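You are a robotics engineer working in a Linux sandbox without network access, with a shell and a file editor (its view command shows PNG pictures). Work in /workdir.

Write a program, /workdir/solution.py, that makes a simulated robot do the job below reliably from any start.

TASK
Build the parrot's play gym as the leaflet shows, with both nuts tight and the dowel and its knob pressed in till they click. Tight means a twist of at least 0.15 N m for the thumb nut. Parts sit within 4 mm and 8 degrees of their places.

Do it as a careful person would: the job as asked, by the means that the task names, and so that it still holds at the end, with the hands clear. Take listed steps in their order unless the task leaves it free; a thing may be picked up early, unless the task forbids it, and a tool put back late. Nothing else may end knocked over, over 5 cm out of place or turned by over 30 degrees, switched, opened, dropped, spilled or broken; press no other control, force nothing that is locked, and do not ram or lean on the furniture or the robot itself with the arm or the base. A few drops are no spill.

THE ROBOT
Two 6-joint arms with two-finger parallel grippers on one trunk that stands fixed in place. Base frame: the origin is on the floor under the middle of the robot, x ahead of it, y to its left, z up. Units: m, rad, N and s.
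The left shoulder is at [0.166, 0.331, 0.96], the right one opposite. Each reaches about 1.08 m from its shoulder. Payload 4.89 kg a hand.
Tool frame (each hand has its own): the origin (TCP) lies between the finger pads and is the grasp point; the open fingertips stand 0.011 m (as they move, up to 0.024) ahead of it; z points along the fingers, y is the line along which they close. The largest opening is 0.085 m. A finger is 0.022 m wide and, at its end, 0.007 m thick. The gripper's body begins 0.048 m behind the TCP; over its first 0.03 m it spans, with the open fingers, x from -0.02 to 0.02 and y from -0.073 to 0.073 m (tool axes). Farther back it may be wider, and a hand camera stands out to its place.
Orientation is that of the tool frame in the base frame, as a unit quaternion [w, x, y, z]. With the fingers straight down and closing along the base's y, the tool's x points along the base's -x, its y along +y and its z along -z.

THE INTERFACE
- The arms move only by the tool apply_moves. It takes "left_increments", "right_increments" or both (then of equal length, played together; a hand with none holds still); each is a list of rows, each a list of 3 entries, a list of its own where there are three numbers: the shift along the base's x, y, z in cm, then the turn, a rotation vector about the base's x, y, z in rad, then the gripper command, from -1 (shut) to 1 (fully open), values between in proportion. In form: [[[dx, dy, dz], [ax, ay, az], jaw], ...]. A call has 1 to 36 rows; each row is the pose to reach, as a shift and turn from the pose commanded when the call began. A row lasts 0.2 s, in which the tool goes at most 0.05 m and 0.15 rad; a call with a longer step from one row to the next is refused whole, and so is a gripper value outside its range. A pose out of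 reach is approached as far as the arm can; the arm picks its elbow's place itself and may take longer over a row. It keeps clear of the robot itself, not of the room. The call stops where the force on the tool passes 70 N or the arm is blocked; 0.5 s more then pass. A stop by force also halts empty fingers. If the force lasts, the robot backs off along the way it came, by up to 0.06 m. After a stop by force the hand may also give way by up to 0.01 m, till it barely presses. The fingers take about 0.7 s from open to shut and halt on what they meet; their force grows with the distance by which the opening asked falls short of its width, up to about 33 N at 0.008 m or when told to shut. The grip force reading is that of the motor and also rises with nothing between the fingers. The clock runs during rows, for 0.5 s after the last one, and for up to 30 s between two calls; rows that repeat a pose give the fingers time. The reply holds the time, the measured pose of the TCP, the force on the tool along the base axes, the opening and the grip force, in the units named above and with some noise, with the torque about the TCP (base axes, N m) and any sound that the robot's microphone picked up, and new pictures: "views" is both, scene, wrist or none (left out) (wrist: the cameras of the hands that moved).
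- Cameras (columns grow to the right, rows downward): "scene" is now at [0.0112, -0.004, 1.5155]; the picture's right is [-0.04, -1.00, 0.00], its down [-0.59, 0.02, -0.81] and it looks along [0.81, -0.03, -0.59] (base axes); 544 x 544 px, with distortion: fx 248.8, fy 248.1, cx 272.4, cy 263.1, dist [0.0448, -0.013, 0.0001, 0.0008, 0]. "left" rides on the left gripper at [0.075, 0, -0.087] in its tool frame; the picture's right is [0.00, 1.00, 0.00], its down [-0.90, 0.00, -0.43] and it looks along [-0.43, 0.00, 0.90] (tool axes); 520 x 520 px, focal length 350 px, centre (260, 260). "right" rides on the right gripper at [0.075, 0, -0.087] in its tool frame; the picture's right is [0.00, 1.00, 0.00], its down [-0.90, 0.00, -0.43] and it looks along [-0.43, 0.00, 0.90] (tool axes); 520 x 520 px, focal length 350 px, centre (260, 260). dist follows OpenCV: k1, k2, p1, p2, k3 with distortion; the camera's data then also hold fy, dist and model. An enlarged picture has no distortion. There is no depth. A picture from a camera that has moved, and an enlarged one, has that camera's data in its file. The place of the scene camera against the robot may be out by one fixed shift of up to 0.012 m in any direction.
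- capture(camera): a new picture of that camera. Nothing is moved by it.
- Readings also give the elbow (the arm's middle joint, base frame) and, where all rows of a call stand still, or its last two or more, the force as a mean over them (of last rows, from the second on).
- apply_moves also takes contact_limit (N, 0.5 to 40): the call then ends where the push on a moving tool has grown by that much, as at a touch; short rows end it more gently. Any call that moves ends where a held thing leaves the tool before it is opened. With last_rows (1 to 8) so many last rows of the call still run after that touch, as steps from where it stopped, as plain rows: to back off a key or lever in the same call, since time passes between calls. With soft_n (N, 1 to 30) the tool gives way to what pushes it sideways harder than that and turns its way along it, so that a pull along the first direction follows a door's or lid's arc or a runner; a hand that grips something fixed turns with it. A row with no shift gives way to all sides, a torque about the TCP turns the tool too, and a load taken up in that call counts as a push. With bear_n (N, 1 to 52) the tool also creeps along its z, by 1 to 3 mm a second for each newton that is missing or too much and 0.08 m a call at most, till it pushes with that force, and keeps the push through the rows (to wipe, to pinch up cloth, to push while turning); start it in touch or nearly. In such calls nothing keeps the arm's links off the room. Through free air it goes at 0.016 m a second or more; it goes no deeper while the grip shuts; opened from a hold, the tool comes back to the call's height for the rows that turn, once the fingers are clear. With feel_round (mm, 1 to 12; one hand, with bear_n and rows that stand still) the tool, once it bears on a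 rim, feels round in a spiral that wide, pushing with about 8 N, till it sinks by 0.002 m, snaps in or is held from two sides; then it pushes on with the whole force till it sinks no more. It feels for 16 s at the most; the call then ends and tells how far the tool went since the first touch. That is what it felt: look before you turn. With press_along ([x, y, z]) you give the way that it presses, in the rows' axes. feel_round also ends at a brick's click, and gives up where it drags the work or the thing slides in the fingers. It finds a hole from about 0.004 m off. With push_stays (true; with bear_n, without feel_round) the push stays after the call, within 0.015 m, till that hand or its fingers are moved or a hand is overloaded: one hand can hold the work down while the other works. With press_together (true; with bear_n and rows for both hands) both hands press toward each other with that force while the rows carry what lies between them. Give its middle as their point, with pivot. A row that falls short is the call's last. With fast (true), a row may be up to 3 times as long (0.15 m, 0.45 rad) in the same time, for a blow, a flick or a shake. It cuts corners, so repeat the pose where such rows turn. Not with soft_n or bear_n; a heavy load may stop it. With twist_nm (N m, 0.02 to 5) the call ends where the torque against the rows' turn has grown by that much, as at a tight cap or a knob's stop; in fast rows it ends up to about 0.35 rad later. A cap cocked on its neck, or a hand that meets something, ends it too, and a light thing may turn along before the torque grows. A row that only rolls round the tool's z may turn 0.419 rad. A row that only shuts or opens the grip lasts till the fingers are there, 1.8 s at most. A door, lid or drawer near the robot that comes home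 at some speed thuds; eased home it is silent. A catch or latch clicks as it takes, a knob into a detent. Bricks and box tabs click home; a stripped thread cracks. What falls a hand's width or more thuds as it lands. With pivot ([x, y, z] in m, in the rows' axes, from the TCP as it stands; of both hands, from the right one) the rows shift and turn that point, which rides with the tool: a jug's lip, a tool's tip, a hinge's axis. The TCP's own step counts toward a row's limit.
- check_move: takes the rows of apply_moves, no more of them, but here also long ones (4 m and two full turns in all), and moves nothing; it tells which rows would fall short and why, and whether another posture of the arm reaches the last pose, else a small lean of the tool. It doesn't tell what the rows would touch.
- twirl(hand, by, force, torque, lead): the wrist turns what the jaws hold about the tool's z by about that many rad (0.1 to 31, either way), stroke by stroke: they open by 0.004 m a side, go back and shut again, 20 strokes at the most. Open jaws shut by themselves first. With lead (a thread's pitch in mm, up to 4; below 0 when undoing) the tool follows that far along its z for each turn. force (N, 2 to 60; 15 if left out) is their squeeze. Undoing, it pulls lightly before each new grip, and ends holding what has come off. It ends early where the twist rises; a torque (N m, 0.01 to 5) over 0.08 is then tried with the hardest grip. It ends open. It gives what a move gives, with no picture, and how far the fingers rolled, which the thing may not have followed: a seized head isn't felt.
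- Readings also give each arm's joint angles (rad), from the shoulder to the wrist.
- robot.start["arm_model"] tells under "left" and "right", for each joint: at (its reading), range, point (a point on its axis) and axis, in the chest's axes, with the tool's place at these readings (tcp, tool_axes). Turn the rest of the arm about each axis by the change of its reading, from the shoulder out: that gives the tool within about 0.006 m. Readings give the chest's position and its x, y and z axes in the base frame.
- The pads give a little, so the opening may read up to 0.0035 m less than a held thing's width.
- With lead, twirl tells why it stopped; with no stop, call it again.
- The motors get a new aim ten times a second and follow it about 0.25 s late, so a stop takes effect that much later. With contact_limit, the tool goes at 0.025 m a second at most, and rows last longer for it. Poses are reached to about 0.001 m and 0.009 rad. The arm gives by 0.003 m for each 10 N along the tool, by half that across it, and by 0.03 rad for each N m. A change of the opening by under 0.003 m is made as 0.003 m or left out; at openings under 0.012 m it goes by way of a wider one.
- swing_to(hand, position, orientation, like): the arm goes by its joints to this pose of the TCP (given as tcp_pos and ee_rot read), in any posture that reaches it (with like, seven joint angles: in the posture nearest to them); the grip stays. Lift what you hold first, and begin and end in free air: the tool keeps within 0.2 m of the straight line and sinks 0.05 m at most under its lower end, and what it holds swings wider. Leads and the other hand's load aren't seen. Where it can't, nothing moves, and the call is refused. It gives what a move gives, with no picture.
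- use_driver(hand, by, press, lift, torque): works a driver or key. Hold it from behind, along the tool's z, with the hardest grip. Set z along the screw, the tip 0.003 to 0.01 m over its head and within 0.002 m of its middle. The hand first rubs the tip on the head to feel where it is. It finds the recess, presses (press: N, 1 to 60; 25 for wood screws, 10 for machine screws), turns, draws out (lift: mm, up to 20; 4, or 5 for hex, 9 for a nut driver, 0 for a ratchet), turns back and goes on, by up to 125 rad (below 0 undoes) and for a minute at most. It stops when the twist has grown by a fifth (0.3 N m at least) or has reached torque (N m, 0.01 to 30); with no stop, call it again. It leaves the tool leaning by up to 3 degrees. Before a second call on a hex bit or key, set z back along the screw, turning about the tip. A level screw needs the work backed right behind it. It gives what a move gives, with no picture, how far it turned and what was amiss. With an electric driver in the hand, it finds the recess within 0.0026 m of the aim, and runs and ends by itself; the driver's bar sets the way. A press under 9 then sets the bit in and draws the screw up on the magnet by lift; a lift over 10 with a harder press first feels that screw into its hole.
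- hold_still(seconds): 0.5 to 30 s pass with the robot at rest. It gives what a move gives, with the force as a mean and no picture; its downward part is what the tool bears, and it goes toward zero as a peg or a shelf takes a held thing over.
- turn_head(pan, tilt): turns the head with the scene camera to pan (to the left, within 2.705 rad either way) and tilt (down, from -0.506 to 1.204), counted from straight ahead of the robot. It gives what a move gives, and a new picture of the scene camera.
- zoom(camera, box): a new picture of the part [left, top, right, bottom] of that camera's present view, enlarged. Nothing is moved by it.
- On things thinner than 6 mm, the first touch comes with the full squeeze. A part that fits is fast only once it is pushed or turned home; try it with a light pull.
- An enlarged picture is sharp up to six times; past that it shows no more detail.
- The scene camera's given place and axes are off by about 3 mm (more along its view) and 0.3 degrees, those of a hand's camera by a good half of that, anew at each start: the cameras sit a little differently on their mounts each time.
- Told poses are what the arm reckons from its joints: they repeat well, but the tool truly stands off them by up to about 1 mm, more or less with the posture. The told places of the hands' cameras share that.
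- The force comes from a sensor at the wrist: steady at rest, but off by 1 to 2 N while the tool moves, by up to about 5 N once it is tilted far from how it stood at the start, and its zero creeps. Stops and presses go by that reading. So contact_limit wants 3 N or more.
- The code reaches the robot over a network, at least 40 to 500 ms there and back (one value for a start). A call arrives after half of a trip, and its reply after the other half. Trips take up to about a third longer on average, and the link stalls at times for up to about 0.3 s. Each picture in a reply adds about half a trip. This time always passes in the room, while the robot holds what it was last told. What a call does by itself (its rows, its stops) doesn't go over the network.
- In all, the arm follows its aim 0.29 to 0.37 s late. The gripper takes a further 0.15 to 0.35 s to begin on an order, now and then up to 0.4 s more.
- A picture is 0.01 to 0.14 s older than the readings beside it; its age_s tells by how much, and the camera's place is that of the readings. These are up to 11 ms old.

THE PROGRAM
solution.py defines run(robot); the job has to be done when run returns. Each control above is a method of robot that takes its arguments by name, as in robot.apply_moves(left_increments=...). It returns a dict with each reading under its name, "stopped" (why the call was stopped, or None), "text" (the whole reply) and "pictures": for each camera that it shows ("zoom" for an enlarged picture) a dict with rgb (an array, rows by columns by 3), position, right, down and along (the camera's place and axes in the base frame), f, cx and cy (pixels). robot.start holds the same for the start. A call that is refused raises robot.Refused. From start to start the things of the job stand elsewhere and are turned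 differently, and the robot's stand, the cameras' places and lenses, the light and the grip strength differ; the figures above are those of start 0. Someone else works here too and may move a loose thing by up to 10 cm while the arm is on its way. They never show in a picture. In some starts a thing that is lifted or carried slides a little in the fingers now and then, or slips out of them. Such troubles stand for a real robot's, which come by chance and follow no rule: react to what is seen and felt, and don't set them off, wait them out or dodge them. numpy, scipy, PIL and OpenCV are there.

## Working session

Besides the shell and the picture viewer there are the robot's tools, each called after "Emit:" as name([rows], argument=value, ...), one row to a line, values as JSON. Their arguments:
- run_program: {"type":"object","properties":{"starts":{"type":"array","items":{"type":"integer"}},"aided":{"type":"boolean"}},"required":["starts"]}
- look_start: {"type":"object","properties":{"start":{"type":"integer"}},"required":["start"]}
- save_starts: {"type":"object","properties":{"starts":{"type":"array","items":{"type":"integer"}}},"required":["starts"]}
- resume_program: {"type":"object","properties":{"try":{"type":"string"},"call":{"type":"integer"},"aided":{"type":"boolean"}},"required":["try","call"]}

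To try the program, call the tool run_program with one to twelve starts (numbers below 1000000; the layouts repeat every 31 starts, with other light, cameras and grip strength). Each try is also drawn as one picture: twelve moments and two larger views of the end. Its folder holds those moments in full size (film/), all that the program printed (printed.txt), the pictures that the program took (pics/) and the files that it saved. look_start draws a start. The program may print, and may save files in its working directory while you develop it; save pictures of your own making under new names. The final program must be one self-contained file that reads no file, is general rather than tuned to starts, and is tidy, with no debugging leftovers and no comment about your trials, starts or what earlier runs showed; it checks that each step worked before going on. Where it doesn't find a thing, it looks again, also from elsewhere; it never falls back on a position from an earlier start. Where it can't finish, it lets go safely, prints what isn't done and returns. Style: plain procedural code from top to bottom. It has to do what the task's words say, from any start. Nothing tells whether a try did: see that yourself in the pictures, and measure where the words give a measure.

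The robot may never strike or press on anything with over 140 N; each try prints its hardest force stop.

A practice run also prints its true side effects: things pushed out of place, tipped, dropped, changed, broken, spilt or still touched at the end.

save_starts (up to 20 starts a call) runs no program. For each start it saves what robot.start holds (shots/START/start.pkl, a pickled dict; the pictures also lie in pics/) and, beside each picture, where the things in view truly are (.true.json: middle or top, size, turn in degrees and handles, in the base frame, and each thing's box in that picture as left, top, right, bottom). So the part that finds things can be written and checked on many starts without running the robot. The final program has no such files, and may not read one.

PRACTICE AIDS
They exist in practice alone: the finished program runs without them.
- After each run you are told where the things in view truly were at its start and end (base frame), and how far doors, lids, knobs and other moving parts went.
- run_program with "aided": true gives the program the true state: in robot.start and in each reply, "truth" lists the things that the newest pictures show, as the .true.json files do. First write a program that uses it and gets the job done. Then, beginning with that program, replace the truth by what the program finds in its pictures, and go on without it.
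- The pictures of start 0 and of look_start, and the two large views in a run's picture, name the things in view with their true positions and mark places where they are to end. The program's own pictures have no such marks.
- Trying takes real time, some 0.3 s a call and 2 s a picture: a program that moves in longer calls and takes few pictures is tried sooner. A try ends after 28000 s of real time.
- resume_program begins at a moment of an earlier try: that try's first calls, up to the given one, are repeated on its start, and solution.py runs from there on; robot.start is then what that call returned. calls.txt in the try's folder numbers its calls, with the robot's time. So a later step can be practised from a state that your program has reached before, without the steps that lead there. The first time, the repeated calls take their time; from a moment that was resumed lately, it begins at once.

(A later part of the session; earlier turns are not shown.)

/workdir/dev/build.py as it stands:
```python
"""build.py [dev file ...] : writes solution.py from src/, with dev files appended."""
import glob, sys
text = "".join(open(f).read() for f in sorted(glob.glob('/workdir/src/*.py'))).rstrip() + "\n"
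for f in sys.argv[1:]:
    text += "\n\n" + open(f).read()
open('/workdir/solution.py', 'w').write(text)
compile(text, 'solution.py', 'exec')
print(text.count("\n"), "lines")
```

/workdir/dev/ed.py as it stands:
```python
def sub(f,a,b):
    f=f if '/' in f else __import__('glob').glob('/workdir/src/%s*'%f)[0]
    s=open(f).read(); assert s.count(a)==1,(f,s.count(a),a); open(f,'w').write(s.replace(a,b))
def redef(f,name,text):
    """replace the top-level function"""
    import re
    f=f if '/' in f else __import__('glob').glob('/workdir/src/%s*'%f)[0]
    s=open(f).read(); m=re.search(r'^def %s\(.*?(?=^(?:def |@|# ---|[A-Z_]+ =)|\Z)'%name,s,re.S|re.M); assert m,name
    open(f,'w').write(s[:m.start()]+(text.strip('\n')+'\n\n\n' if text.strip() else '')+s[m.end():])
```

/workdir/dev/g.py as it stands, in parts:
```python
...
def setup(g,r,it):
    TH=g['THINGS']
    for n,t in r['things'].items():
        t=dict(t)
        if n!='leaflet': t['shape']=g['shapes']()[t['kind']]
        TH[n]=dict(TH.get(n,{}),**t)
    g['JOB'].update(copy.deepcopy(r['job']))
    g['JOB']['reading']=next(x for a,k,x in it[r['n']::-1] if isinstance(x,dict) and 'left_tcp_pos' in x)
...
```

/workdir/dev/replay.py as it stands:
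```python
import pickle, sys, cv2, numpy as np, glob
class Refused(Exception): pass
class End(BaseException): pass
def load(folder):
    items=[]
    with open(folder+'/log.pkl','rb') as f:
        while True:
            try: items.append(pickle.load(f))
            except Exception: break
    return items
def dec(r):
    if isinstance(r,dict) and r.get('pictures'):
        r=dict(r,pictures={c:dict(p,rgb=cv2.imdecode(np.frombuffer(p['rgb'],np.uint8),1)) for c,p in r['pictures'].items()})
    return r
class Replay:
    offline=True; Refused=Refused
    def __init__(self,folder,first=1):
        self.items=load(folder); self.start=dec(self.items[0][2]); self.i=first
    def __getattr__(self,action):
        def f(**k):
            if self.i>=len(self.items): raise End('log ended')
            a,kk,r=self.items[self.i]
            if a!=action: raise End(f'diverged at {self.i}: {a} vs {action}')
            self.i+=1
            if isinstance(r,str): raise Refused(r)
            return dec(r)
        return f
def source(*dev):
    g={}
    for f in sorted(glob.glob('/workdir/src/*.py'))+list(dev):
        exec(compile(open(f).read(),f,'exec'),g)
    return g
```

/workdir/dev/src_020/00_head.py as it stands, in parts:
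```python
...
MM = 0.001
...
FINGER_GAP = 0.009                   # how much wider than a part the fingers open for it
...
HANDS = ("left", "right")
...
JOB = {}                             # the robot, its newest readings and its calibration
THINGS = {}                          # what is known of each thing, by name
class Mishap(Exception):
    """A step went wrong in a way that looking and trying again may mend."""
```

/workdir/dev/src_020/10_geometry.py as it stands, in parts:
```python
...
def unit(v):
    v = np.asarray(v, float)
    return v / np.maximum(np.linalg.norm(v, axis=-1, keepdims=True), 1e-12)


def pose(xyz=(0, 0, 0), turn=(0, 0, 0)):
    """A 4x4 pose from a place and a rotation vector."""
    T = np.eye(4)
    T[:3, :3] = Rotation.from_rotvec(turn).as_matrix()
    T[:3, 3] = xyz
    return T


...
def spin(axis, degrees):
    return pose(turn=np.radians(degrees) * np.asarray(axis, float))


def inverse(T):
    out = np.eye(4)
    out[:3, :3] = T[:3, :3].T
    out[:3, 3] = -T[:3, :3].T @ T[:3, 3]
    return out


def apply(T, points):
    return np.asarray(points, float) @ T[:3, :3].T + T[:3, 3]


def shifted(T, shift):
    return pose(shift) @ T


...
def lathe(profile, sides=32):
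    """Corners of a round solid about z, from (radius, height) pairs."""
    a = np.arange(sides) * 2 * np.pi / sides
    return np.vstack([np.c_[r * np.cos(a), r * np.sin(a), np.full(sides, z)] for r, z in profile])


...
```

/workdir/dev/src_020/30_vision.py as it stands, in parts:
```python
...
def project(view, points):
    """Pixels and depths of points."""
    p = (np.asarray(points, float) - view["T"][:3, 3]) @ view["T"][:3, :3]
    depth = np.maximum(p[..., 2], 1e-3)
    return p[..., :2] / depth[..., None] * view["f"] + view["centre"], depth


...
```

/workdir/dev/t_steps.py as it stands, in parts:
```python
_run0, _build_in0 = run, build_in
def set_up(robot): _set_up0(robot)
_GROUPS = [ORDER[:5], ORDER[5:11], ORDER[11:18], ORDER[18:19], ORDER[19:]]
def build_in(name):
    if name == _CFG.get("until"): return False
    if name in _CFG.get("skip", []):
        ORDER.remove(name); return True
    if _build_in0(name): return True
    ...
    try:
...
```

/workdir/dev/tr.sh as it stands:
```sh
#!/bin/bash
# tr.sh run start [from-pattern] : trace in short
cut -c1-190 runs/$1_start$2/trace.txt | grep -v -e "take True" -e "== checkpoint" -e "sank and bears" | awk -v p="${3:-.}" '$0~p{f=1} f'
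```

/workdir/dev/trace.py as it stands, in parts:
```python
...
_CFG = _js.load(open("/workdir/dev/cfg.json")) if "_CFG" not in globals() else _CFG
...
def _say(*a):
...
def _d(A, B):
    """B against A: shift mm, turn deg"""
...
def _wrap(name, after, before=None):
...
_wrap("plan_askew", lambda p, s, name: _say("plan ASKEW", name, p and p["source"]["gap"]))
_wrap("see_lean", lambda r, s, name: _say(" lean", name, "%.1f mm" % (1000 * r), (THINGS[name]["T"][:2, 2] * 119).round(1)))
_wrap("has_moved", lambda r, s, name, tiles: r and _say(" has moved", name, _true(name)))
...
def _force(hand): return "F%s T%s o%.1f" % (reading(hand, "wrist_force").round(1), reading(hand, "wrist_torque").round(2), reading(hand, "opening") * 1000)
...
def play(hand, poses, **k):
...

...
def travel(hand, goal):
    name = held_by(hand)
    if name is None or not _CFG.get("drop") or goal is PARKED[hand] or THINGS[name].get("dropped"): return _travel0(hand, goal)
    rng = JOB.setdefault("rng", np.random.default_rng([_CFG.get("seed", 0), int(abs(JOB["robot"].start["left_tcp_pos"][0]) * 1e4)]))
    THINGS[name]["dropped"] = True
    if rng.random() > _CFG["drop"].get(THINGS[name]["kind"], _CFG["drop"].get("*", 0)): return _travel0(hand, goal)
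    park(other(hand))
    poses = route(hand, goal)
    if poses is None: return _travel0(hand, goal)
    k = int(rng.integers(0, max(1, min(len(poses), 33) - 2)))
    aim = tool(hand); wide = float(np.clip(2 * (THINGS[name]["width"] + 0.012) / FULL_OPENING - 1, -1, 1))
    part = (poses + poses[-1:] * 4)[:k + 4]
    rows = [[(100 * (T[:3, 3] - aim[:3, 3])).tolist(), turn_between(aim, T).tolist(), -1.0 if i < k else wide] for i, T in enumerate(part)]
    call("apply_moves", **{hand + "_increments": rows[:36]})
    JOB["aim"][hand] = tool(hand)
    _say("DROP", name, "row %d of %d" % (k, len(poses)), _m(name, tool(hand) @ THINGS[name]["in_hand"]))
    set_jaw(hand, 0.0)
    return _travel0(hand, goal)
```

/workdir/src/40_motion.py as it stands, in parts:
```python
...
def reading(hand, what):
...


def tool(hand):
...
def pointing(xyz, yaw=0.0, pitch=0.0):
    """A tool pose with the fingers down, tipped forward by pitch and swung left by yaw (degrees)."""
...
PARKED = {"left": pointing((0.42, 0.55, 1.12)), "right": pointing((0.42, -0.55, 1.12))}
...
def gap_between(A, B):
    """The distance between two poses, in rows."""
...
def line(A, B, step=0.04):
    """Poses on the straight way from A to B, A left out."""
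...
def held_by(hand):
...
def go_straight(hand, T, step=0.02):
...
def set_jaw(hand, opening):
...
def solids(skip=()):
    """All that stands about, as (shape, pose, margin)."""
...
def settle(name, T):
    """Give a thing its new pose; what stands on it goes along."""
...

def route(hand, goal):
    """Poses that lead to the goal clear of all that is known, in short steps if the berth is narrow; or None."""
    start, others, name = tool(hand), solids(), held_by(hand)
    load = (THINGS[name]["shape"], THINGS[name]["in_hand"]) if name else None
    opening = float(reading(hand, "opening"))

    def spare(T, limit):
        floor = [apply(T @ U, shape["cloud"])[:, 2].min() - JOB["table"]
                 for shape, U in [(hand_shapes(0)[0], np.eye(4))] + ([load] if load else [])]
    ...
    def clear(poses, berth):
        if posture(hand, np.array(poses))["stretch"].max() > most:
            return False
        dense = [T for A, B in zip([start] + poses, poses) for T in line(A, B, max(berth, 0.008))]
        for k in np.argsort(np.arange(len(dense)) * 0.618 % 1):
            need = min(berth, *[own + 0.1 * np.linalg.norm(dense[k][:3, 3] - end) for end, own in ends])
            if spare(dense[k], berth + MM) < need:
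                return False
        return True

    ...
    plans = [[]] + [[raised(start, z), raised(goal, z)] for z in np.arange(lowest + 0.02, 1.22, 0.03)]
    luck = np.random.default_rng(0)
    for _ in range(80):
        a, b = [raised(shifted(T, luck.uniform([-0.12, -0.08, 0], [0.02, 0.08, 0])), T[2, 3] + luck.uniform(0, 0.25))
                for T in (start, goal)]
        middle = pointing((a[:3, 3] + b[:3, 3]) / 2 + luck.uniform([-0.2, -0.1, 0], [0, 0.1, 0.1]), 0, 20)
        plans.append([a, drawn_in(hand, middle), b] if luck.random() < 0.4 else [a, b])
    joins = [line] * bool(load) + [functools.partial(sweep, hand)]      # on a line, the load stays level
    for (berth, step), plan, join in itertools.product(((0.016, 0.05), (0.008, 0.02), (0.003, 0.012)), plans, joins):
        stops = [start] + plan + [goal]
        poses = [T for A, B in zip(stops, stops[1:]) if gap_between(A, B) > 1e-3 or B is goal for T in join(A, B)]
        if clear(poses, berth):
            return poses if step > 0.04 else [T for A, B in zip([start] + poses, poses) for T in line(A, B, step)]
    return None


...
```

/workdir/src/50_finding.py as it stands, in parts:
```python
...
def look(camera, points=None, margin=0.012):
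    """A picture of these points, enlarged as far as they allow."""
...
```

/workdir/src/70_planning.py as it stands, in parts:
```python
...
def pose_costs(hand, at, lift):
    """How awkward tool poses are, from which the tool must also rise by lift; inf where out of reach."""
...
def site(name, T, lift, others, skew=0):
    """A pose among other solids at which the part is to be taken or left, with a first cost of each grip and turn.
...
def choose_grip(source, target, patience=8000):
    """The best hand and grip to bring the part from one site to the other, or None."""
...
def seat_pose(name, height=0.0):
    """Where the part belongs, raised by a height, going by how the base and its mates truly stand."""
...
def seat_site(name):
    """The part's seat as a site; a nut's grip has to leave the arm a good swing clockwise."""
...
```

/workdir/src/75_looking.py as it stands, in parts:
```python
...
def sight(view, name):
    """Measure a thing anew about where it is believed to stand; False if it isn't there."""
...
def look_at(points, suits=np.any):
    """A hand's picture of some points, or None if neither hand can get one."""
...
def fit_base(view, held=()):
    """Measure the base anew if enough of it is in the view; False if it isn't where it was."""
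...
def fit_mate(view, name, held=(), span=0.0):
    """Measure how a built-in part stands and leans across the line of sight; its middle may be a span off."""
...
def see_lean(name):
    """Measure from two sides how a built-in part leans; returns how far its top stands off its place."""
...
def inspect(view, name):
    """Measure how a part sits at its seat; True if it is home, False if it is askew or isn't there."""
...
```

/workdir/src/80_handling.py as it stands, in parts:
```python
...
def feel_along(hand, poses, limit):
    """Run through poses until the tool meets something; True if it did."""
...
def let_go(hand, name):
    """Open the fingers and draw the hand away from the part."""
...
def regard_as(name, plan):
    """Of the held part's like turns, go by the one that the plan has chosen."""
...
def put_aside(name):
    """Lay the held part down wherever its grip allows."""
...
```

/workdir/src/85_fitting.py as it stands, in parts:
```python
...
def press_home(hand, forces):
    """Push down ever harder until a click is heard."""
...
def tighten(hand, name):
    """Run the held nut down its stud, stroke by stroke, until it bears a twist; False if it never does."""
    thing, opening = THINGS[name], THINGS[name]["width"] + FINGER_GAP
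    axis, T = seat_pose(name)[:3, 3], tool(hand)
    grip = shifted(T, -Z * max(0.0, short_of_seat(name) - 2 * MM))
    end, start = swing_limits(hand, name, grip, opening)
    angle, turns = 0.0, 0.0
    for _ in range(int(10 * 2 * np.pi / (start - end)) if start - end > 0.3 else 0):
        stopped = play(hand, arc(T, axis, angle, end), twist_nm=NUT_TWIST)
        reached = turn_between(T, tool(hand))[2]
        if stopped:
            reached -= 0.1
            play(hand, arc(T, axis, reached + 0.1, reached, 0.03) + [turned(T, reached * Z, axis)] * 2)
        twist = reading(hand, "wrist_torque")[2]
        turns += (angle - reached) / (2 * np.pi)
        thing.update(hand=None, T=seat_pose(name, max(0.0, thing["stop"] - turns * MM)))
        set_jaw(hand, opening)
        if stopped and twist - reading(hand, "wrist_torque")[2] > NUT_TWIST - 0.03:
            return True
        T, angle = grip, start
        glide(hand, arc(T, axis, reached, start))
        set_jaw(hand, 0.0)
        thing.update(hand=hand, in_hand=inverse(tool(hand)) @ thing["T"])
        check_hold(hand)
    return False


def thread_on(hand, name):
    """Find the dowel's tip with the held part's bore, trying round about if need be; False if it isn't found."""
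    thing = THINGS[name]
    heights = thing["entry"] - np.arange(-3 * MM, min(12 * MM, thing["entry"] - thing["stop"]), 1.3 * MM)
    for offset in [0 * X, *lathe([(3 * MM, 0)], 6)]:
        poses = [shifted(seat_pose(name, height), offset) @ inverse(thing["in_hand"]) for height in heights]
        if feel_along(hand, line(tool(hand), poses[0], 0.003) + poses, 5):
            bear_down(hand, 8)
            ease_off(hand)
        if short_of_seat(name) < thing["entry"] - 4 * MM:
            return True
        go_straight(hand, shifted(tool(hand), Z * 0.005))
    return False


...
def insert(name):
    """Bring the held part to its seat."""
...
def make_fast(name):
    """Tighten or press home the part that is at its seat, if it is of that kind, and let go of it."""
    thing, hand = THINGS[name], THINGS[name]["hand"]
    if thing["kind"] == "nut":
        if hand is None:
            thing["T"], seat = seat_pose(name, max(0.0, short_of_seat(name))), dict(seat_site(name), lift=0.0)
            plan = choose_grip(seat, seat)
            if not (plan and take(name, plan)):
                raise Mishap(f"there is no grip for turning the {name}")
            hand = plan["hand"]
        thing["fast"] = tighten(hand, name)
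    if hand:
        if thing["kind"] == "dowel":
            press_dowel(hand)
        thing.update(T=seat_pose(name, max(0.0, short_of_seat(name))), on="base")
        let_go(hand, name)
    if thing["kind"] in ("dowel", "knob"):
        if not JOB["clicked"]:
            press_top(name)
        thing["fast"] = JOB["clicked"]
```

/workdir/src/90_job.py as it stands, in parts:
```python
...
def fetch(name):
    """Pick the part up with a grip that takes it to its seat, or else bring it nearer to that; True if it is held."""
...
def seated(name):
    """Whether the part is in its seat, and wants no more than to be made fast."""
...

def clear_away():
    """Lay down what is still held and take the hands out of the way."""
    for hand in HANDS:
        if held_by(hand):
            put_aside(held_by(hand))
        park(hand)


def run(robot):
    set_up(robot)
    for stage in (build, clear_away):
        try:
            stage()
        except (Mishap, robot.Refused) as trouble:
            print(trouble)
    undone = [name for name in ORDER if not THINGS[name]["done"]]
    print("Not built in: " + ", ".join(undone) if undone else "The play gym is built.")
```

```bash
cd /workdir; cat > dev/e4.py <<'EOF'
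import sys; sys.path.insert(0,'dev')
from ed import *
sub('40','''def route(hand, goal):''','''def route(hand, goal, berths=(0.016,)):''')
sub('40','''    for (berth, step), plan, join in itertools.product(((0.016, 0.05), (0.008, 0.02), (0.003, 0.012)), plans, joins):''','''    for berth, plan, join in itertools.product(berths, plans, joins):''')
sub('40','''            return poses if step > 0.04 else [T for A, B in zip([start] + poses, poses) for T in line(A, B, step)]''','''            return poses if berth > 0.01 else [T for A, B in zip([start] + poses, poses) for T in line(A, B, 0.015)]''')
sub('40','''    poses = route(hand, goal)
''','''    poses = route(hand, goal, (0.016, 0.008, 0.003))
''')
sub('40','''min(berth, *[own + 0.1''','''min(berth, *[own + 0.1''')
sub('85','''    for offset in [0 * X, *lathe([(3 * MM, 0)], 6)]:''','''    for offset in [0 * X, *lathe([(3 * MM, 0)], 6), *lathe([(6 * MM, 0)], 12)]:''')
redef('90','advance','''
def check_seat(name):
    """Make sure that the part is at home: by its click if it has one, else by looking."""
    thing = THINGS[name]
    if thing["kind"] in ("dowel", "knob") and thing["fast"]:
        thing["T"] = seat_pose(name)
        return
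    at_hand = [hand for hand in HANDS if gap_between(tool(hand), PARKED[hand]) > 0.5]
    if not (at_hand and inspect(look(at_hand[0]), name)):
        view = look_at(apply(seat_pose(name), thing["shape"]["skin"]))
        if not (view and inspect(view, name)):
            thing["fast"] = False
            raise Mishap(f"the {name} is not at home in its seat")
    if thing["stop"] > 0 and not thing["fast"]:
        raise Mishap(f"the {name} is not fast")


def advance(name, mishaps):
    """Bring the part one stage nearer to being built in; True once it is seen to be."""
    thing = THINGS[name]
    if thing["hand"]:
        seat = seat_site(name)
        plan = mishaps % 2 and choose_grip(seat, seat)
        if not plan:
            put_aside(name)
            return False
        regard_as(name, plan)
    elif not seated(name) and not fetch(name):
        return False
    if thing["hand"]:
        insert(name)
    if thing["hand"] or not thing["fast"]:
        make_fast(name)
    check_seat(name)
    if name == "dowel":
        true_up(name)
    return True
''')
redef('90','clear_away','''
def set_down_here(name):
    """Lower the held part onto whatever is under it, and let go."""
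    hand = THINGS[name]["hand"]
    drop = apply(THINGS[name]["T"], THINGS[name]["shape"]["cloud"])[:, 2].min() - JOB["table"]
    feel_along(hand, line(tool(hand), shifted(tool(hand), -Z * drop), 0.004), 4)
    let_go(hand, name)


def clear_away():
    """Lay down what is still held and take the hands out of the way."""
    for hand in HANDS:
        for lay in (put_aside, set_down_here):
            if held_by(hand):
                attempt(lay, held_by(hand))
        attempt(park, hand)


def attempt(step, *arguments):
    try:
        step(*arguments)
    except (Mishap, JOB["robot"].Refused) as trouble:
        print(trouble)
''')
sub('90','''    for stage in (build, clear_away):
        try:
            stage()
        except (Mishap, robot.Refused) as trouble:
            print(trouble)
''','''    attempt(build)
    clear_away()
''')
open('src/85_fitting.py','a').write('''def true_up(name):
    see_lean(name)


''')
EOF
python dev/e4.py; cat > dev/t_lean.py <<'EOF'
_fih = fit_in_hand
def fit_in_hand(view, name):
    _fih(view, name)
    t = THINGS[name]
    if name == "dowel" and not JOB.get("bent"):
        JOB["bent"] = True
        JOB["err"] = pose((0, 0, -0.015)) @ pose(turn=t["T"][:3, :3].T @ view["tool"][:3, 1] * np.radians(_CFG["bend"])) @ pose((0, 0, 0.015))
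        t["T"] = t["T"] @ JOB["err"]; t["in_hand"] = inverse(view["tool"]) @ t["T"]
def press_dowel(hand): press_home(hand, (16,))
def true_up(name):
    t = THINGS[name]
    see_lean(name)
    for over in (0.0, 0.002, 0.004):
        top, home = apply(t["T"], (0, 0, 0.108)), apply(seat_pose(name), (0, 0, 0.108))
        way = unit((home - top) * [1, 1, 0]); yaw = np.degrees(np.arctan2(way[1], way[0])) - 90
        hand, T = min([(h, pointing(top + Z * 0.012, yaw + k, p)) for h in HANDS for k in (0, 180) for p in (0, 10, -10, 20, -20)], key=lambda p: pose_costs(*p, 0.04))
        JOB["jaw"][hand] = 0.022
        travel(hand, shifted(T, Z * 0.04)); go_straight(hand, T, 0.01); set_jaw(hand, 0.0)
        F0 = reading(hand, "wrist_force"); _say("gripped", _force(hand), "way", way)
        d = np.linalg.norm(home - top) + over
        for k in np.arange(1, 5) / 4:
            play(hand, [shifted(T, way * d * k)] * 3); _say(" push %.1f" % (1000 * d * k), "dF %.1f" % ((reading(hand, "wrist_force") - F0) @ way), _d(T, tool(hand)))
        set_jaw(hand, 0.022); go_straight(hand, shifted(tool(hand), Z * 0.04), 0.01)
        if see_lean(name) < 0.0012: break
EOF
python - <<'EOF'
import json,sys
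sys.path.insert(0,'/workdir/dev')
from replay import source
O=source()['ORDER']
json.dump({"skip":O[:11],"until":"blue block","bend":2.8},open('/workdir/dev/cfg.json','w'))
EOF
cat >> dev/t_lean.py <<'EOF'
def fetch_early(name): pass
for _n in _CFG.get("skip", []): pass
EOF
python dev/build.py dev/rec.py dev/trace.py dev/t_steps.py dev/t_lean.py
```

```text
2396 lines
```

Emit:
run_program(starts=[6], aided=true)

```text
start 6: the program ran to its end; ended at 203 s after 113 calls; force stops 0; side effects: none; picture: runs/021_start6/film.png
truly, at the start (base frame, m): play gym base middle [0.849, 0.026, 0.752], turned -91.0 degrees; perch post middle [0.839, 0.418, 0.841], turned -85.0 degrees; perch post middle [0.914, 0.425, 0.841], turned -85.0 degrees; long perch middle [0.664, 0.057, 0.749], turned -93.0 degrees; ladder side middle [0.878, 0.365, 0.814], turned -85.0 degrees; ladder side middle [0.883, 0.312, 0.814], turned -85.0 degrees; red rung middle [0.65, 0.301, 0.749], turned -79.0 degrees; yellow rung middle [0.799, 0.524, 0.749], turned -4.0 degrees; green rung middle [0.737, 0.364, 0.749], turned 130.0 degrees; blue rung middle [0.693, 0.457, 0.749], turned 3.0 degrees; blue chew block middle [0.88, -0.326, 0.749], turned -104.0 degrees; orange chew wheel middle [0.81, -0.231, 0.748], turned -12.0 degrees; purple chew block middle [0.702, -0.3, 0.749], turned 104.0 degrees; yellow chew wheel middle [0.654, -0.205, 0.748], turned -2.0 degrees; red chew block middle [0.679, -0.137, 0.749], turned -58.0 degrees; feed cup middle [1.009, -0.093, 0.758], turned -134.0 degrees
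truly, at the end (base frame, m): play gym base middle [0.849, 0.026, 0.752], turned -91.0 degrees; perch post middle [0.839, 0.418, 0.841], turned -85.0 degrees; perch post middle [0.914, 0.425, 0.841], turned -85.0 degrees; long perch middle [0.664, 0.057, 0.749], turned -93.0 degrees; ladder side middle [0.878, 0.365, 0.814], turned -85.0 degrees; ladder side middle [0.883, 0.312, 0.814], turned -85.0 degrees; red rung middle [0.65, 0.301, 0.749], turned -79.0 degrees; yellow rung middle [0.799, 0.524, 0.749], turned -4.0 degrees; green rung middle [0.737, 0.364, 0.749], turned 130.0 degrees; blue rung middle [0.693, 0.457, 0.749], turned 3.0 degrees; blue chew block middle [0.88, -0.326, 0.749], turned -104.0 degrees; orange chew wheel middle [0.81, -0.231, 0.748], turned -12.0 degrees; purple chew block middle [0.702, -0.3, 0.749], turned 104.0 degrees; yellow chew wheel middle [0.654, -0.205, 0.748], turned -2.0 degrees; red chew block middle [0.679, -0.137, 0.749], turned -58.0 degrees; feed cup middle [1.009, -0.093, 0.758], turned -134.0 degrees
Not built in: blue block, orange wheel, purple hexagon, yellow wheel, red block, green knob, back cup, front cup
```

```bash
cd /workdir; dev/tr.sh 021 6 "plan dowel"
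```

```text
[66 66s] plan dowel left c2.5 t30 a50 undr s0.677 -> t30 a-16 undr s0.638  grip [-9.  3. 39.] (2s)
[68 105s]  sight dowel True d(-1.4 -0.8 0.0 | 0.0 0.0 0.0) true?
[74 119s]  in hand 0.77 0.25 d(1.8 -0.9 0.0 | -0.0 0.0 0.0) true?
[76 122s]  in hand 0.66 0.64 d(-1.6 0.4 -0.0 | -0.0 0.0 -0.0) true?
[77 127s]  lower short 5.8 dF [ 0.5 -0.7 -3.2] stopped
[78 129s]  bear 16 {} d(-0.1 -0.4 -2.6 | -0.0 -0.2 -0.0) F[-2.5  2.7 14.9] T[ 0.01  0.1  -0.03] o10.0 short 3.3
[79 131s]  bear 6 {} d(0.2 0.0 0.0 | 0.0 0.2 0.0) F[1.  1.2 6.3] T[ 0.    0.01 -0.02] o10.0 short 3.2
[88 156s]   text: heard: snap
[88 156s]  bear 25 {} d(1.3 0.4 -4.2 | 0.4 -0.6 0.0) F[ 1.2  0.4 25.4] T[-0.03  0.14  0.01] o0.0 
[89 158s]  bear 6 {} d(-0.9 -0.3 0.2 | -0.4 0.4 -0.0) F[ 1.5 -0.1  5.5] T[-0.02  0.03  0.  ] o0.0 
[96 170s]  mate dowel d(0.0 -0.4 -0.0 | -1.2 -0.0 -0.0) lean 1.24
[96 170s]  mate dowel d(-0.5 -0.0 0.0 | 0.0 -2.2 0.0) lean 2.53
[96 170s]  mate dowel d(-0.0 0.3 -0.0 | 0.4 0.0 0.0) lean 2.37
[96 170s]  mate dowel d(0.1 0.0 0.0 | 0.0 -0.2 -0.0) lean 2.55
[96 170s]  lean dowel 5.3 mm [-5.   1.8]
[99 177s] gripped F[ 2.6 -0.1  0.4] T[-0.14 -0.3   0.  ] o10.0 way [ 0.956  -0.2935  0.    ]
[100 179s]  push 1.3 dF -1.4 d(2.6 -0.4 -0.8 | -0.3 -0.0 -0.3)
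[101 180s]  push 2.6 dF -1.9 d(2.8 -0.5 -0.8 | -0.3 -0.0 -0.3)
[102 182s]  push 3.9 dF -3.4 d(4.2 -0.6 -0.7 | -0.0 0.3 -0.3)
[103 183s]  push 5.2 dF -3.9 d(5.0 -1.5 -0.6 | 0.0 0.3 -0.3)
[109 195s]  mate dowel d(0.0 -0.2 -0.0 | 0.8 0.0 0.0) lean 2.39
[109 195s]  mate dowel d(0.3 0.0 0.0 | -0.0 2.8 0.0) lean 0.40
[109 195s]  mate dowel d(-0.0 0.0 0.0 | 0.0 0.0 -0.0) lean 0.40
[109 195s]  mate dowel d(0.0 0.0 0.0 | -0.0 0.0 0.0) lean 0.41
[109 195s]  lean dowel 0.9 mm [ 0.9 -0. ]
[113 201s]  stock
```

```bash
cd /workdir; cat > dev/e5.py <<'EOF'
import sys; sys.path.insert(0,'dev')
from ed import *
redef('75','see_lean','''
def see_top(name):
    """Measure the leaning dowel from two sides, or its knob from above; returns how far the top stands off its place."""
    thing = THINGS[name]
    points, top = apply(thing["T"], thing["shape"]["skin"]), thing["shape"]["high"] * Z
    if name == "dowel":
        views = [look_at(points, lambda ray: abs(ray @ way) < 0.3 and ray[2] > -0.8) for way in (Y, X)]
        for view in filter(None, views * 2):
            fit_base(view)
            fit_mate(view, name, span=0.004)
    else:
        view = look_at(points, lambda ray: ray[2] < -0.9)
        if view and fit_base(view):
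            sight(view, name)
    return (apply(thing["T"], top) - apply(THINGS["base"]["T"] @ thing["seat"], top)) * [1, 1, 0]
''')
redef('85','true_up','''
def true_up(name):
    """Take the dowel by its top or by its knob and set it upright, for it can lean in its hole."""
    thing = THINGS[name]
    for _ in range(3):
        off = see_top(name)
        if np.linalg.norm(off) < 0.002:
            return
        place = site(name, thing["T"], 0.0, solids([name, "dowel"]))
        for costs in place["costs"].values():
            costs[place["at"][..., 2, 3] < THINGS["base"]["T"][2, 3] + 0.135] = np.inf
        plan = choose_grip(place, place)
        if plan is None:
            raise Mishap(f"there is no grip for setting the {name} upright")
        hand, at, opening = plan["hand"], plan["take"], plan["width"] + FINGER_GAP
        travel(hand, plan["hover"])
        set_jaw(hand, opening)
        if not feel_along(hand, line(tool(hand), at, 0.005) + [at], 7):
            set_jaw(hand, 0.0)
            play(hand, line(at, shifted(at, -off), MM) + [shifted(at, -off)] * 2)
            set_jaw(hand, opening)
            thing["T"] = THINGS["base"]["T"] @ thing["seat"]
        go_straight(hand, shifted(plan["hover"], -off), 0.012)
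''')
sub('90','''    if name == "dowel":
        true_up(name)
''','''    if thing["kind"] in ("dowel", "knob"):
        attempt(true_up, name)
''')
s=open('dev/trace.py').read()
s=s.replace('''_wrap("see_lean", lambda r, s, name: _say(" lean", name, "%.1f mm" % (1000 * r), (THINGS[name]["T"][:2, 2] * 119).round(1)))''','''_wrap("see_top", lambda r, s, name: _say(" top off", name, (1000 * r).round(1)))''')
open('dev/trace.py','w').write(s)
EOF
python dev/e5.py; ls runs/021_start6; cat runs/021_start6/printed.txt | head; cat dev/truth.py; python - <<'EOF'
import sys; sys.path.insert(0,'/workdir/dev')
from replay import *
it=load('/workdir/runs/020_start9')
t=[r['truth'] for a,k,r in it if isinstance(r,dict) and r.get('truth')][-1]
print(type(t), (t['things'] if isinstance(t,dict) else t)[:2])
EOF
```

```text
calls.txt
ck
film
film.png
log.pkl
pics
printed.txt
solution.py
trace.txt
Not built in: blue block, orange wheel, purple hexagon, yellow wheel, red block, green knob, back cup, front cup
import json
def truth(s):
    T=json.load(open(f'/workdir/shots/{s%31}/pics/000_scene.true.json'))['things']
    for c in('left','right'):
        for t in json.load(open(f'/workdir/shots/{s%31}/pics/000_{c}.true.json'))['things']:
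            if not any(t['name']==u['name'] and t['centre']==u['centre'] for u in T): T.append(t)
    return T
<class 'list'> [{'name': 'play gym base', 'centre': [0.903, 0.083, 0.752], 'size': [0.32, 0.2, 0.025], 'yaw': -89.0, 'tilt': 0, 'foot_top_z': [0.74, 0.765]}, {'name': 'perch post', 'centre': [0.973, -0.051, 0.844], 'size': [0.022, 0.022, 0.193], 'yaw': -91.0, 'tilt': 0, 'foot_top_z': [0.748, 0.941]}]
```

```bash
cd /workdir; ls runs/021_start6/film | tr '\n' ' '; cat > dev/t_board.py <<'EOF'
from g import *
import time
g=source(); rng=np.random.default_rng(1)
for run in ('020_start9','020_start15','018_start6'):
    recs=[r for r in pickle.load(open(f'runs/{run}/grab.pkl','rb')) if r['fn']=='sight']
    it=load('runs/'+run)
    class R: start=dec(it[0][2])
    g['set_up'](R); globals().update(g)
    for r in recs[::5]:
        for name in ('base','rack'):
            setup(g,r,it)
            zs=[i for i in range(r['n'],0,-1) if it[i][0]=='zoom' and it[i][1]['camera']=='scene'][:3]
            if r['n']-zs[0]>12: continue
            vs=[view(g,it,i) for i in zs]; T0=THINGS[name]['T']
            v=min(vs,key=lambda v:np.linalg.norm(project(v,T0[:3,3])[0]-v['centre']*0-np.array(v['rgb'].shape[:2])/2))
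            g['look']=lambda *a:v
            a=rng.uniform(0,6.3); settle(name,shifted(T0@spin(Z,rng.uniform(-25,25)),rng.uniform(0.03,0.1)*np.array([np.cos(a),np.sin(a),0])))
            L=g['likeliest']; last=[]
            g['likeliest']=lambda f:(last.append(sorted([round(s,2) for _,s in f])[::-1]),L(f))[1]
            t=time.time()
            try: g['locate_board'](name); res=d(g,T0,THINGS[name]['T'])
            except Mishap as e: res=str(e)
            g['likeliest']=L
            print(run,r['n'],name,sum(t['on']==name for t in THINGS.values()),res,np.array(last[-1]),'%.0fs'%(time.time()-t),flush=True)
EOF
OMP_NUM_THREADS=1 python dev/t_board.py
```

```text
00_0s.png 01_9s.png 02_35s.png 03_50s.png 04_66s.png 05_78s.png 06_94s.png 07_112s.png 08_134s.png 09_154s.png 10_183s.png 11_203s.png <function run at 0x7f3e2e83b060> 40 base 0 ( 0.3 -0.1  0.0| 0.0  0.0  0.1) [0.71 0.71 0.61 0.61 0.53 0.53 0.5  0.46] 3s
<function run at 0x7f3e2e83b060> 40 rack 5 (-0.2 -0.2  0.0| 0.0  0.0 -0.0) [0.85 0.85 0.85 0.85 0.85 0.84 0.4  0.39] 5s
<function run at 0x7f3e2e83b060> 224 base 4 ( 0.7  0.1  0.0| 0.0  0.0  0.4) [0.82 0.82 0.82 0.82 0.82 0.82 0.47 0.43] 4s
<function run at 0x7f3e2e83b060> 224 rack 3 (-2.5  0.5  0.0| 0.0  0.0 -0.0) [0.85 0.85 0.85 0.85 0.85 0.85 0.41 0.37] 4s
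<function run at 0x7f3e2e83b060> 461 base 9 ( 0.1  0.4  0.0| 0.0  0.0  0.3) [0.76 0.76 0.76 0.76 0.76 0.76 0.37 0.32] 8s
<function run at 0x7f3e2e83b060> 461 rack 0 (-1.3  0.7  0.0| 0.0  0.0 -0.1) [0.93 0.93 0.93 0.68 0.67 0.63 0.63 0.55] 2s
<function run at 0x7f3e2e83b060> 564 base 13 ( 0.4  0.5  0.0| 0.0  0.0  0.2) [0.7 0.7 0.7 0.7 0.7 0.7 0.7 0.7] 10s
<function run at 0x7f3e2e83b060> 564 rack 0 (-1.3  0.7  0.0| 0.0  0.0 -0.0) [0.92 0.91 0.91 0.91 0.91 0.91 0.4  0.39] 2s
<function run at 0x7f3e2e83b060> 105 base 0 ( 0.0 -0.0  0.0| 0.0  0.0 -0.0) [0.77 0.77 0.56 0.56 0.46 0.45 0.36 0.28] 3s
<function run at 0x7f3e2e83b060> 105 rack 5 (-0.0  0.0  0.0| 0.0  0.0  0.0) [0.92 0.92 0.92 0.92 0.92 0.37 0.37 0.3 ] 5s
<function run at 0x7f3e2e83b060> 365 base 5 ( 0.6 -0.2  0.0| 0.0  0.0  0.1) [0.84 0.84 0.84 0.84 0.8  0.74 0.43 0.39] 5s
<function run at 0x7f3e2e83b060> 365 rack 3 (-0.3  1.3  0.0| 0.0  0.0  0.0) [0.94 0.94 0.94 0.94 0.94 0.29 0.29 0.21] 4s
<function run at 0x7f3e2e83b060> 30 base 0 ( 0.0 -0.1  0.0| 0.0  0.0 -0.1) [0.66 0.66 0.53 0.52 0.48 0.47 0.34 0.26] 3s
<function run at 0x7f3e2e83b060> 30 rack 5 (-0.1 -0.0  0.0| 0.0  0.0  0.0) [0.89 0.89 0.89 0.89 0.89 0.89 0.47 0.46] 5s
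```

```bash
cd /workdir; python - <<'EOF'
import sys; sys.path.insert(0,'dev')
from ed import *
sub('85','''thing.update(hand=None, T=seat_pose(name, max(0.0, thing["stop"] - turns * MM)))''','''thing.update(hand=None, on="base", T=seat_pose(name, max(0.0, thing["stop"] - turns * MM)))''')
EOF
echo '{}' > dev/cfg.json; grep -l '"drop"' dev/*.py; python dev/build.py dev/rec.py dev/trace.py dev/t_steps.py; cat > dev/unused.py <<'EOF'
import ast,re,builtins,glob
src="".join(open(f).read() for f in sorted(glob.glob('/workdir/src/*.py'))); tree=ast.parse(src)
top=set()
for n in tree.body:
    if isinstance(n,(ast.FunctionDef,ast.ClassDef)): top.add(n.name)
    elif isinstance(n,ast.Assign): top|={x.id for t in n.targets for x in ast.walk(t) if isinstance(x,ast.Name)}
    elif isinstance(n,(ast.Import,ast.ImportFrom)): top|={a.asname or a.name for a in n.names}
used={x.id for x in ast.walk(tree) if isinstance(x,ast.Name) and isinstance(x.ctx,ast.Load)}
print('unused',top-used)
for f in tree.body:
    if isinstance(f,ast.FunctionDef):
        st={x.id for x in ast.walk(f) if isinstance(x,ast.Name) and isinstance(x.ctx,ast.Store)}|{a.arg for x in ast.walk(f) if isinstance(x,ast.arguments) for a in x.args+x.kwonlyargs+[x.vararg,x.kwarg] if a}|{x.name for x in ast.walk(f) if isinstance(x,(ast.FunctionDef,ast.ExceptHandler)) and x is not f and x.name}
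        ld={x.id for x in ast.walk(f) if isinstance(x,ast.Name) and isinstance(x.ctx,ast.Load)}
        if ld-st-top-set(dir(builtins)): print('UNDEFINED',f.name,ld-st-top-set(dir(builtins)))
        if st-ld-{'_'}: print('unused local',f.name,st-ld-{'_'})
        if st&top: print('shadows',f.name,st&top)
print('long lines',[i+1 for i,l in enumerate(src.split('\n')) if len(l)>125])
EOF
python dev/unused.py
```

```text
dev/t_steps.py
dev/trace.py
2392 lines
unused set()
shadows slab {'outline'}
shadows mouth {'outline'}
shadows base_shape {'arc'}
shadows hand_shapes {'lower'}
shadows outline {'run'}
shadows edge_offsets {'line'}
shadows largest_patch {'patches'}
long lines [1126, 1153, 1712]
```

Emit:
run_program(starts=[15,4,9], aided=true)

```text
start 15: the program ran to its end; ended at 1409 s after 633 calls; force stops 0; side effects: none; picture: runs/022_start15/film.png
truly, at the start (base frame, m): play gym base middle [0.855, 0.05, 0.752], turned -90.0 degrees; perch post middle [0.844, 0.428, 0.841], turned -97.0 degrees; perch post middle [0.919, 0.419, 0.841], turned -97.0 degrees; long perch middle [0.71, -0.008, 0.749], turned -91.0 degrees; ladder side middle [0.872, 0.368, 0.814], turned -97.0 degrees; ladder side middle [0.866, 0.315, 0.814], turned -97.0 degrees; red rung middle [0.658, 0.043, 0.749], turned -76.0 degrees; yellow rung middle [0.721, 0.277, 0.749], turned -55.0 degrees; green rung middle [1.013, 0.112, 0.749], turned 89.0 degrees; blue rung middle [0.893, 0.522, 0.749], turned -20.0 degrees; blue chew block middle [0.74, -0.354, 0.749], turned 172.0 degrees; orange chew wheel middle [0.654, -0.353, 0.748], turned -102.0 degrees; purple chew block middle [0.895, -0.312, 0.749], turned 87.0 degrees; yellow chew wheel middle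 [0.698, -0.214, 0.748], turned 8.0 degrees; red chew block middle [0.717, -0.421, 0.749], turned 141.0 degrees; feed cup middle [1.035, -0.274, 0.758], turned -37.0 degrees
truly, at the end (base frame, m): play gym base middle [0.854, 0.05, 0.752], turned -90.0 degrees; perch post middle [0.921, -0.086, 0.844], turned -90.0 degrees; perch post middle [0.923, 0.184, 0.844], turned -92.0 degrees; long perch middle [0.923, 0.05, 0.924], turned -90.0 degrees; ladder side middle [0.828, 0.157, 0.817], turned -90.0 degrees; ladder side middle [0.827, 0.091, 0.817], turned -90.0 degrees; red rung middle [0.78, 0.126, 0.798], turned -90.0 degrees; yellow rung middle [0.812, 0.125, 0.824], turned -90.0 degrees; green rung middle [0.843, 0.125, 0.85], turned 90.0 degrees; blue rung middle [0.876, 0.125, 0.876], turned -90.0 degrees; orange chew wheel middle [0.814, 0.012, 0.797], turned -86.0 degrees; purple chew block middle [0.814, 0.012, 0.814], turned 150.0 degrees; yellow chew wheel middle [0.815, 0.012, 0.831], turned 14.0 degrees; red chew block middle [0.814, 0.012, 0.848], turned 180.0 degrees; feed cup middle [0.86, -0.068, 0.774], turned -5.0 degrees; feed cup middle [0.792, -0.068, 0.774], turned 156.0 degrees
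the perch cannot be lined up
The play gym is built.

start 4: the program ran to its end; ended at 1419 s after 586 calls; force stops 0; side effects: none; picture: runs/022_start4/film.png
truly, at the start (base frame, m): play gym base middle [0.861, 0.086, 0.752], turned -81.0 degrees; perch post middle [0.861, 0.464, 0.841], turned -100.0 degrees; perch post middle [0.935, 0.451, 0.841], turned -100.0 degrees; long perch middle [0.692, 0.164, 0.749], turned -89.0 degrees; ladder side middle [0.886, 0.403, 0.814], turned -100.0 degrees; ladder side middle [0.877, 0.349, 0.814], turned -100.0 degrees; red rung middle [0.645, 0.376, 0.749], turned -96.0 degrees; yellow rung middle [0.745, 0.383, 0.749], turned -81.0 degrees; green rung middle [0.719, 0.491, 0.749], turned 6.0 degrees; blue rung middle [0.744, 0.581, 0.749], turned 165.0 degrees; blue chew block middle [0.846, -0.129, 0.749], turned 1.0 degrees; orange chew wheel middle [0.648, -0.305, 0.748], turned 78.0 degrees; purple chew block middle [0.764, -0.402, 0.749], turned -16.0 degrees; yellow chew wheel middle [0.662, -0.123, 0.748], turned -123.0 degrees; red chew block middle [1.089, -0.324, 0.749], turned -42.0 degrees; feed cup middle [1.063, -0.133, 0.758], turned 20.0 degrees
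truly, at the end (base frame, m): play gym base middle [0.86, 0.086, 0.752], turned -82.0 degrees; perch post middle [0.946, -0.038, 0.844], turned -83.0 degrees; perch post middle [0.908, 0.229, 0.844], turned -83.0 degrees; long perch middle [0.927, 0.095, 0.924], turned -82.0 degrees; ladder side middle [0.818, 0.189, 0.817], turned -82.0 degrees; ladder side middle [0.827, 0.124, 0.817], turned -82.0 degrees; red rung middle [0.775, 0.15, 0.798], turned 98.0 degrees; yellow rung middle [0.806, 0.154, 0.824], turned -82.0 degrees; green rung middle [0.838, 0.159, 0.85], turned -82.0 degrees; blue rung middle [0.869, 0.164, 0.876], turned 98.0 degrees; blue chew block middle [0.826, 0.042, 0.78], turned 97.0 degrees; orange chew wheel middle [0.825, 0.043, 0.797], turned 84.0 degrees; purple chew block middle [0.825, 0.043, 0.814], turned -23.0 degrees; yellow chew wheel middle [0.825, 0.043, 0.831], turned -115.0 degrees; red chew block middle [0.825, 0.042, 0.848], turned 8.0 degrees; feed cup middle [0.815, -0.04, 0.774], turned 31.0 degrees
The play gym is built.

start 9: the program ran to its end; ended at 1830 s after 901 calls; force stops 0; side effects: none; picture: runs/022_start9/film.png
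truly, at the start (base frame, m): play gym base middle [0.904, 0.083, 0.752], turned -89.0 degrees; perch post middle [0.869, 0.503, 0.841], turned -92.0 degrees; perch post middle [0.944, 0.5, 0.841], turned -92.0 degrees; long perch middle [0.717, 0.104, 0.749], turned -91.0 degrees; ladder side middle [0.901, 0.446, 0.814], turned -92.0 degrees; ladder side middle [0.899, 0.392, 0.814], turned -92.0 degrees; red rung middle [0.7, 0.321, 0.749], turned -11.0 degrees; yellow rung middle [0.674, 0.439, 0.749], turned 150.0 degrees; green rung middle [0.763, 0.413, 0.749], turned -80.0 degrees; blue rung middle [0.71, 0.596, 0.749], turned 125.0 degrees; blue chew block middle [0.637, 0.103, 0.749], turned 164.0 degrees; orange chew wheel middle [0.805, -0.237, 0.748], turned 91.0 degrees; purple chew block middle [0.762, -0.313, 0.749], turned -133.0 degrees; yellow chew wheel middle [0.979, -0.162, 0.748], turned -151.0 degrees; red chew block middle [0.658, -0.024, 0.749], turned -141.0 degrees; feed cup middle [1.074, -0.173, 0.758], turned -14.0 degrees
truly, at the end (base frame, m): play gym base middle [0.962, 0.054, 0.752], turned -83.0 degrees; perch post middle [1.046, -0.072, 0.844], turned 5.0 degrees; perch post middle [1.014, 0.196, 0.845], turned -85.0 degrees; long perch middle [1.03, 0.063, 0.924], turned -83.0 degrees; ladder side middle [0.922, 0.158, 0.817], turned -83.0 degrees; ladder side middle [0.93, 0.092, 0.817], turned -83.0 degrees; red rung middle [0.879, 0.121, 0.798], turned -83.0 degrees; yellow rung middle [0.91, 0.124, 0.824], turned 97.0 degrees; green rung middle [0.942, 0.128, 0.85], turned 97.0 degrees; blue rung middle [0.675, -0.101, 0.749], turned 150.0 degrees; blue chew block middle [0.637, 0.103, 0.749], turned 164.0 degrees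; orange chew wheel middle [0.805, -0.237, 0.748], turned 91.0 degrees; purple chew block middle [0.762, -0.313, 0.749], turned -133.0 degrees; yellow chew wheel middle [0.979, -0.162, 0.748], turned -151.0 degrees; red chew block middle [0.658, -0.024, 0.749], turned -141.0 degrees; feed cup middle [1.074, -0.173, 0.758], turned -14.0 degrees
the perch cannot be lined up
the perch cannot be lined up
the right nut does not go in
gave up blue rung
Not built in: blue rung, dowel, blue block, orange wheel, purple hexagon, yellow wheel, red block, green knob, back cup, front cup
```

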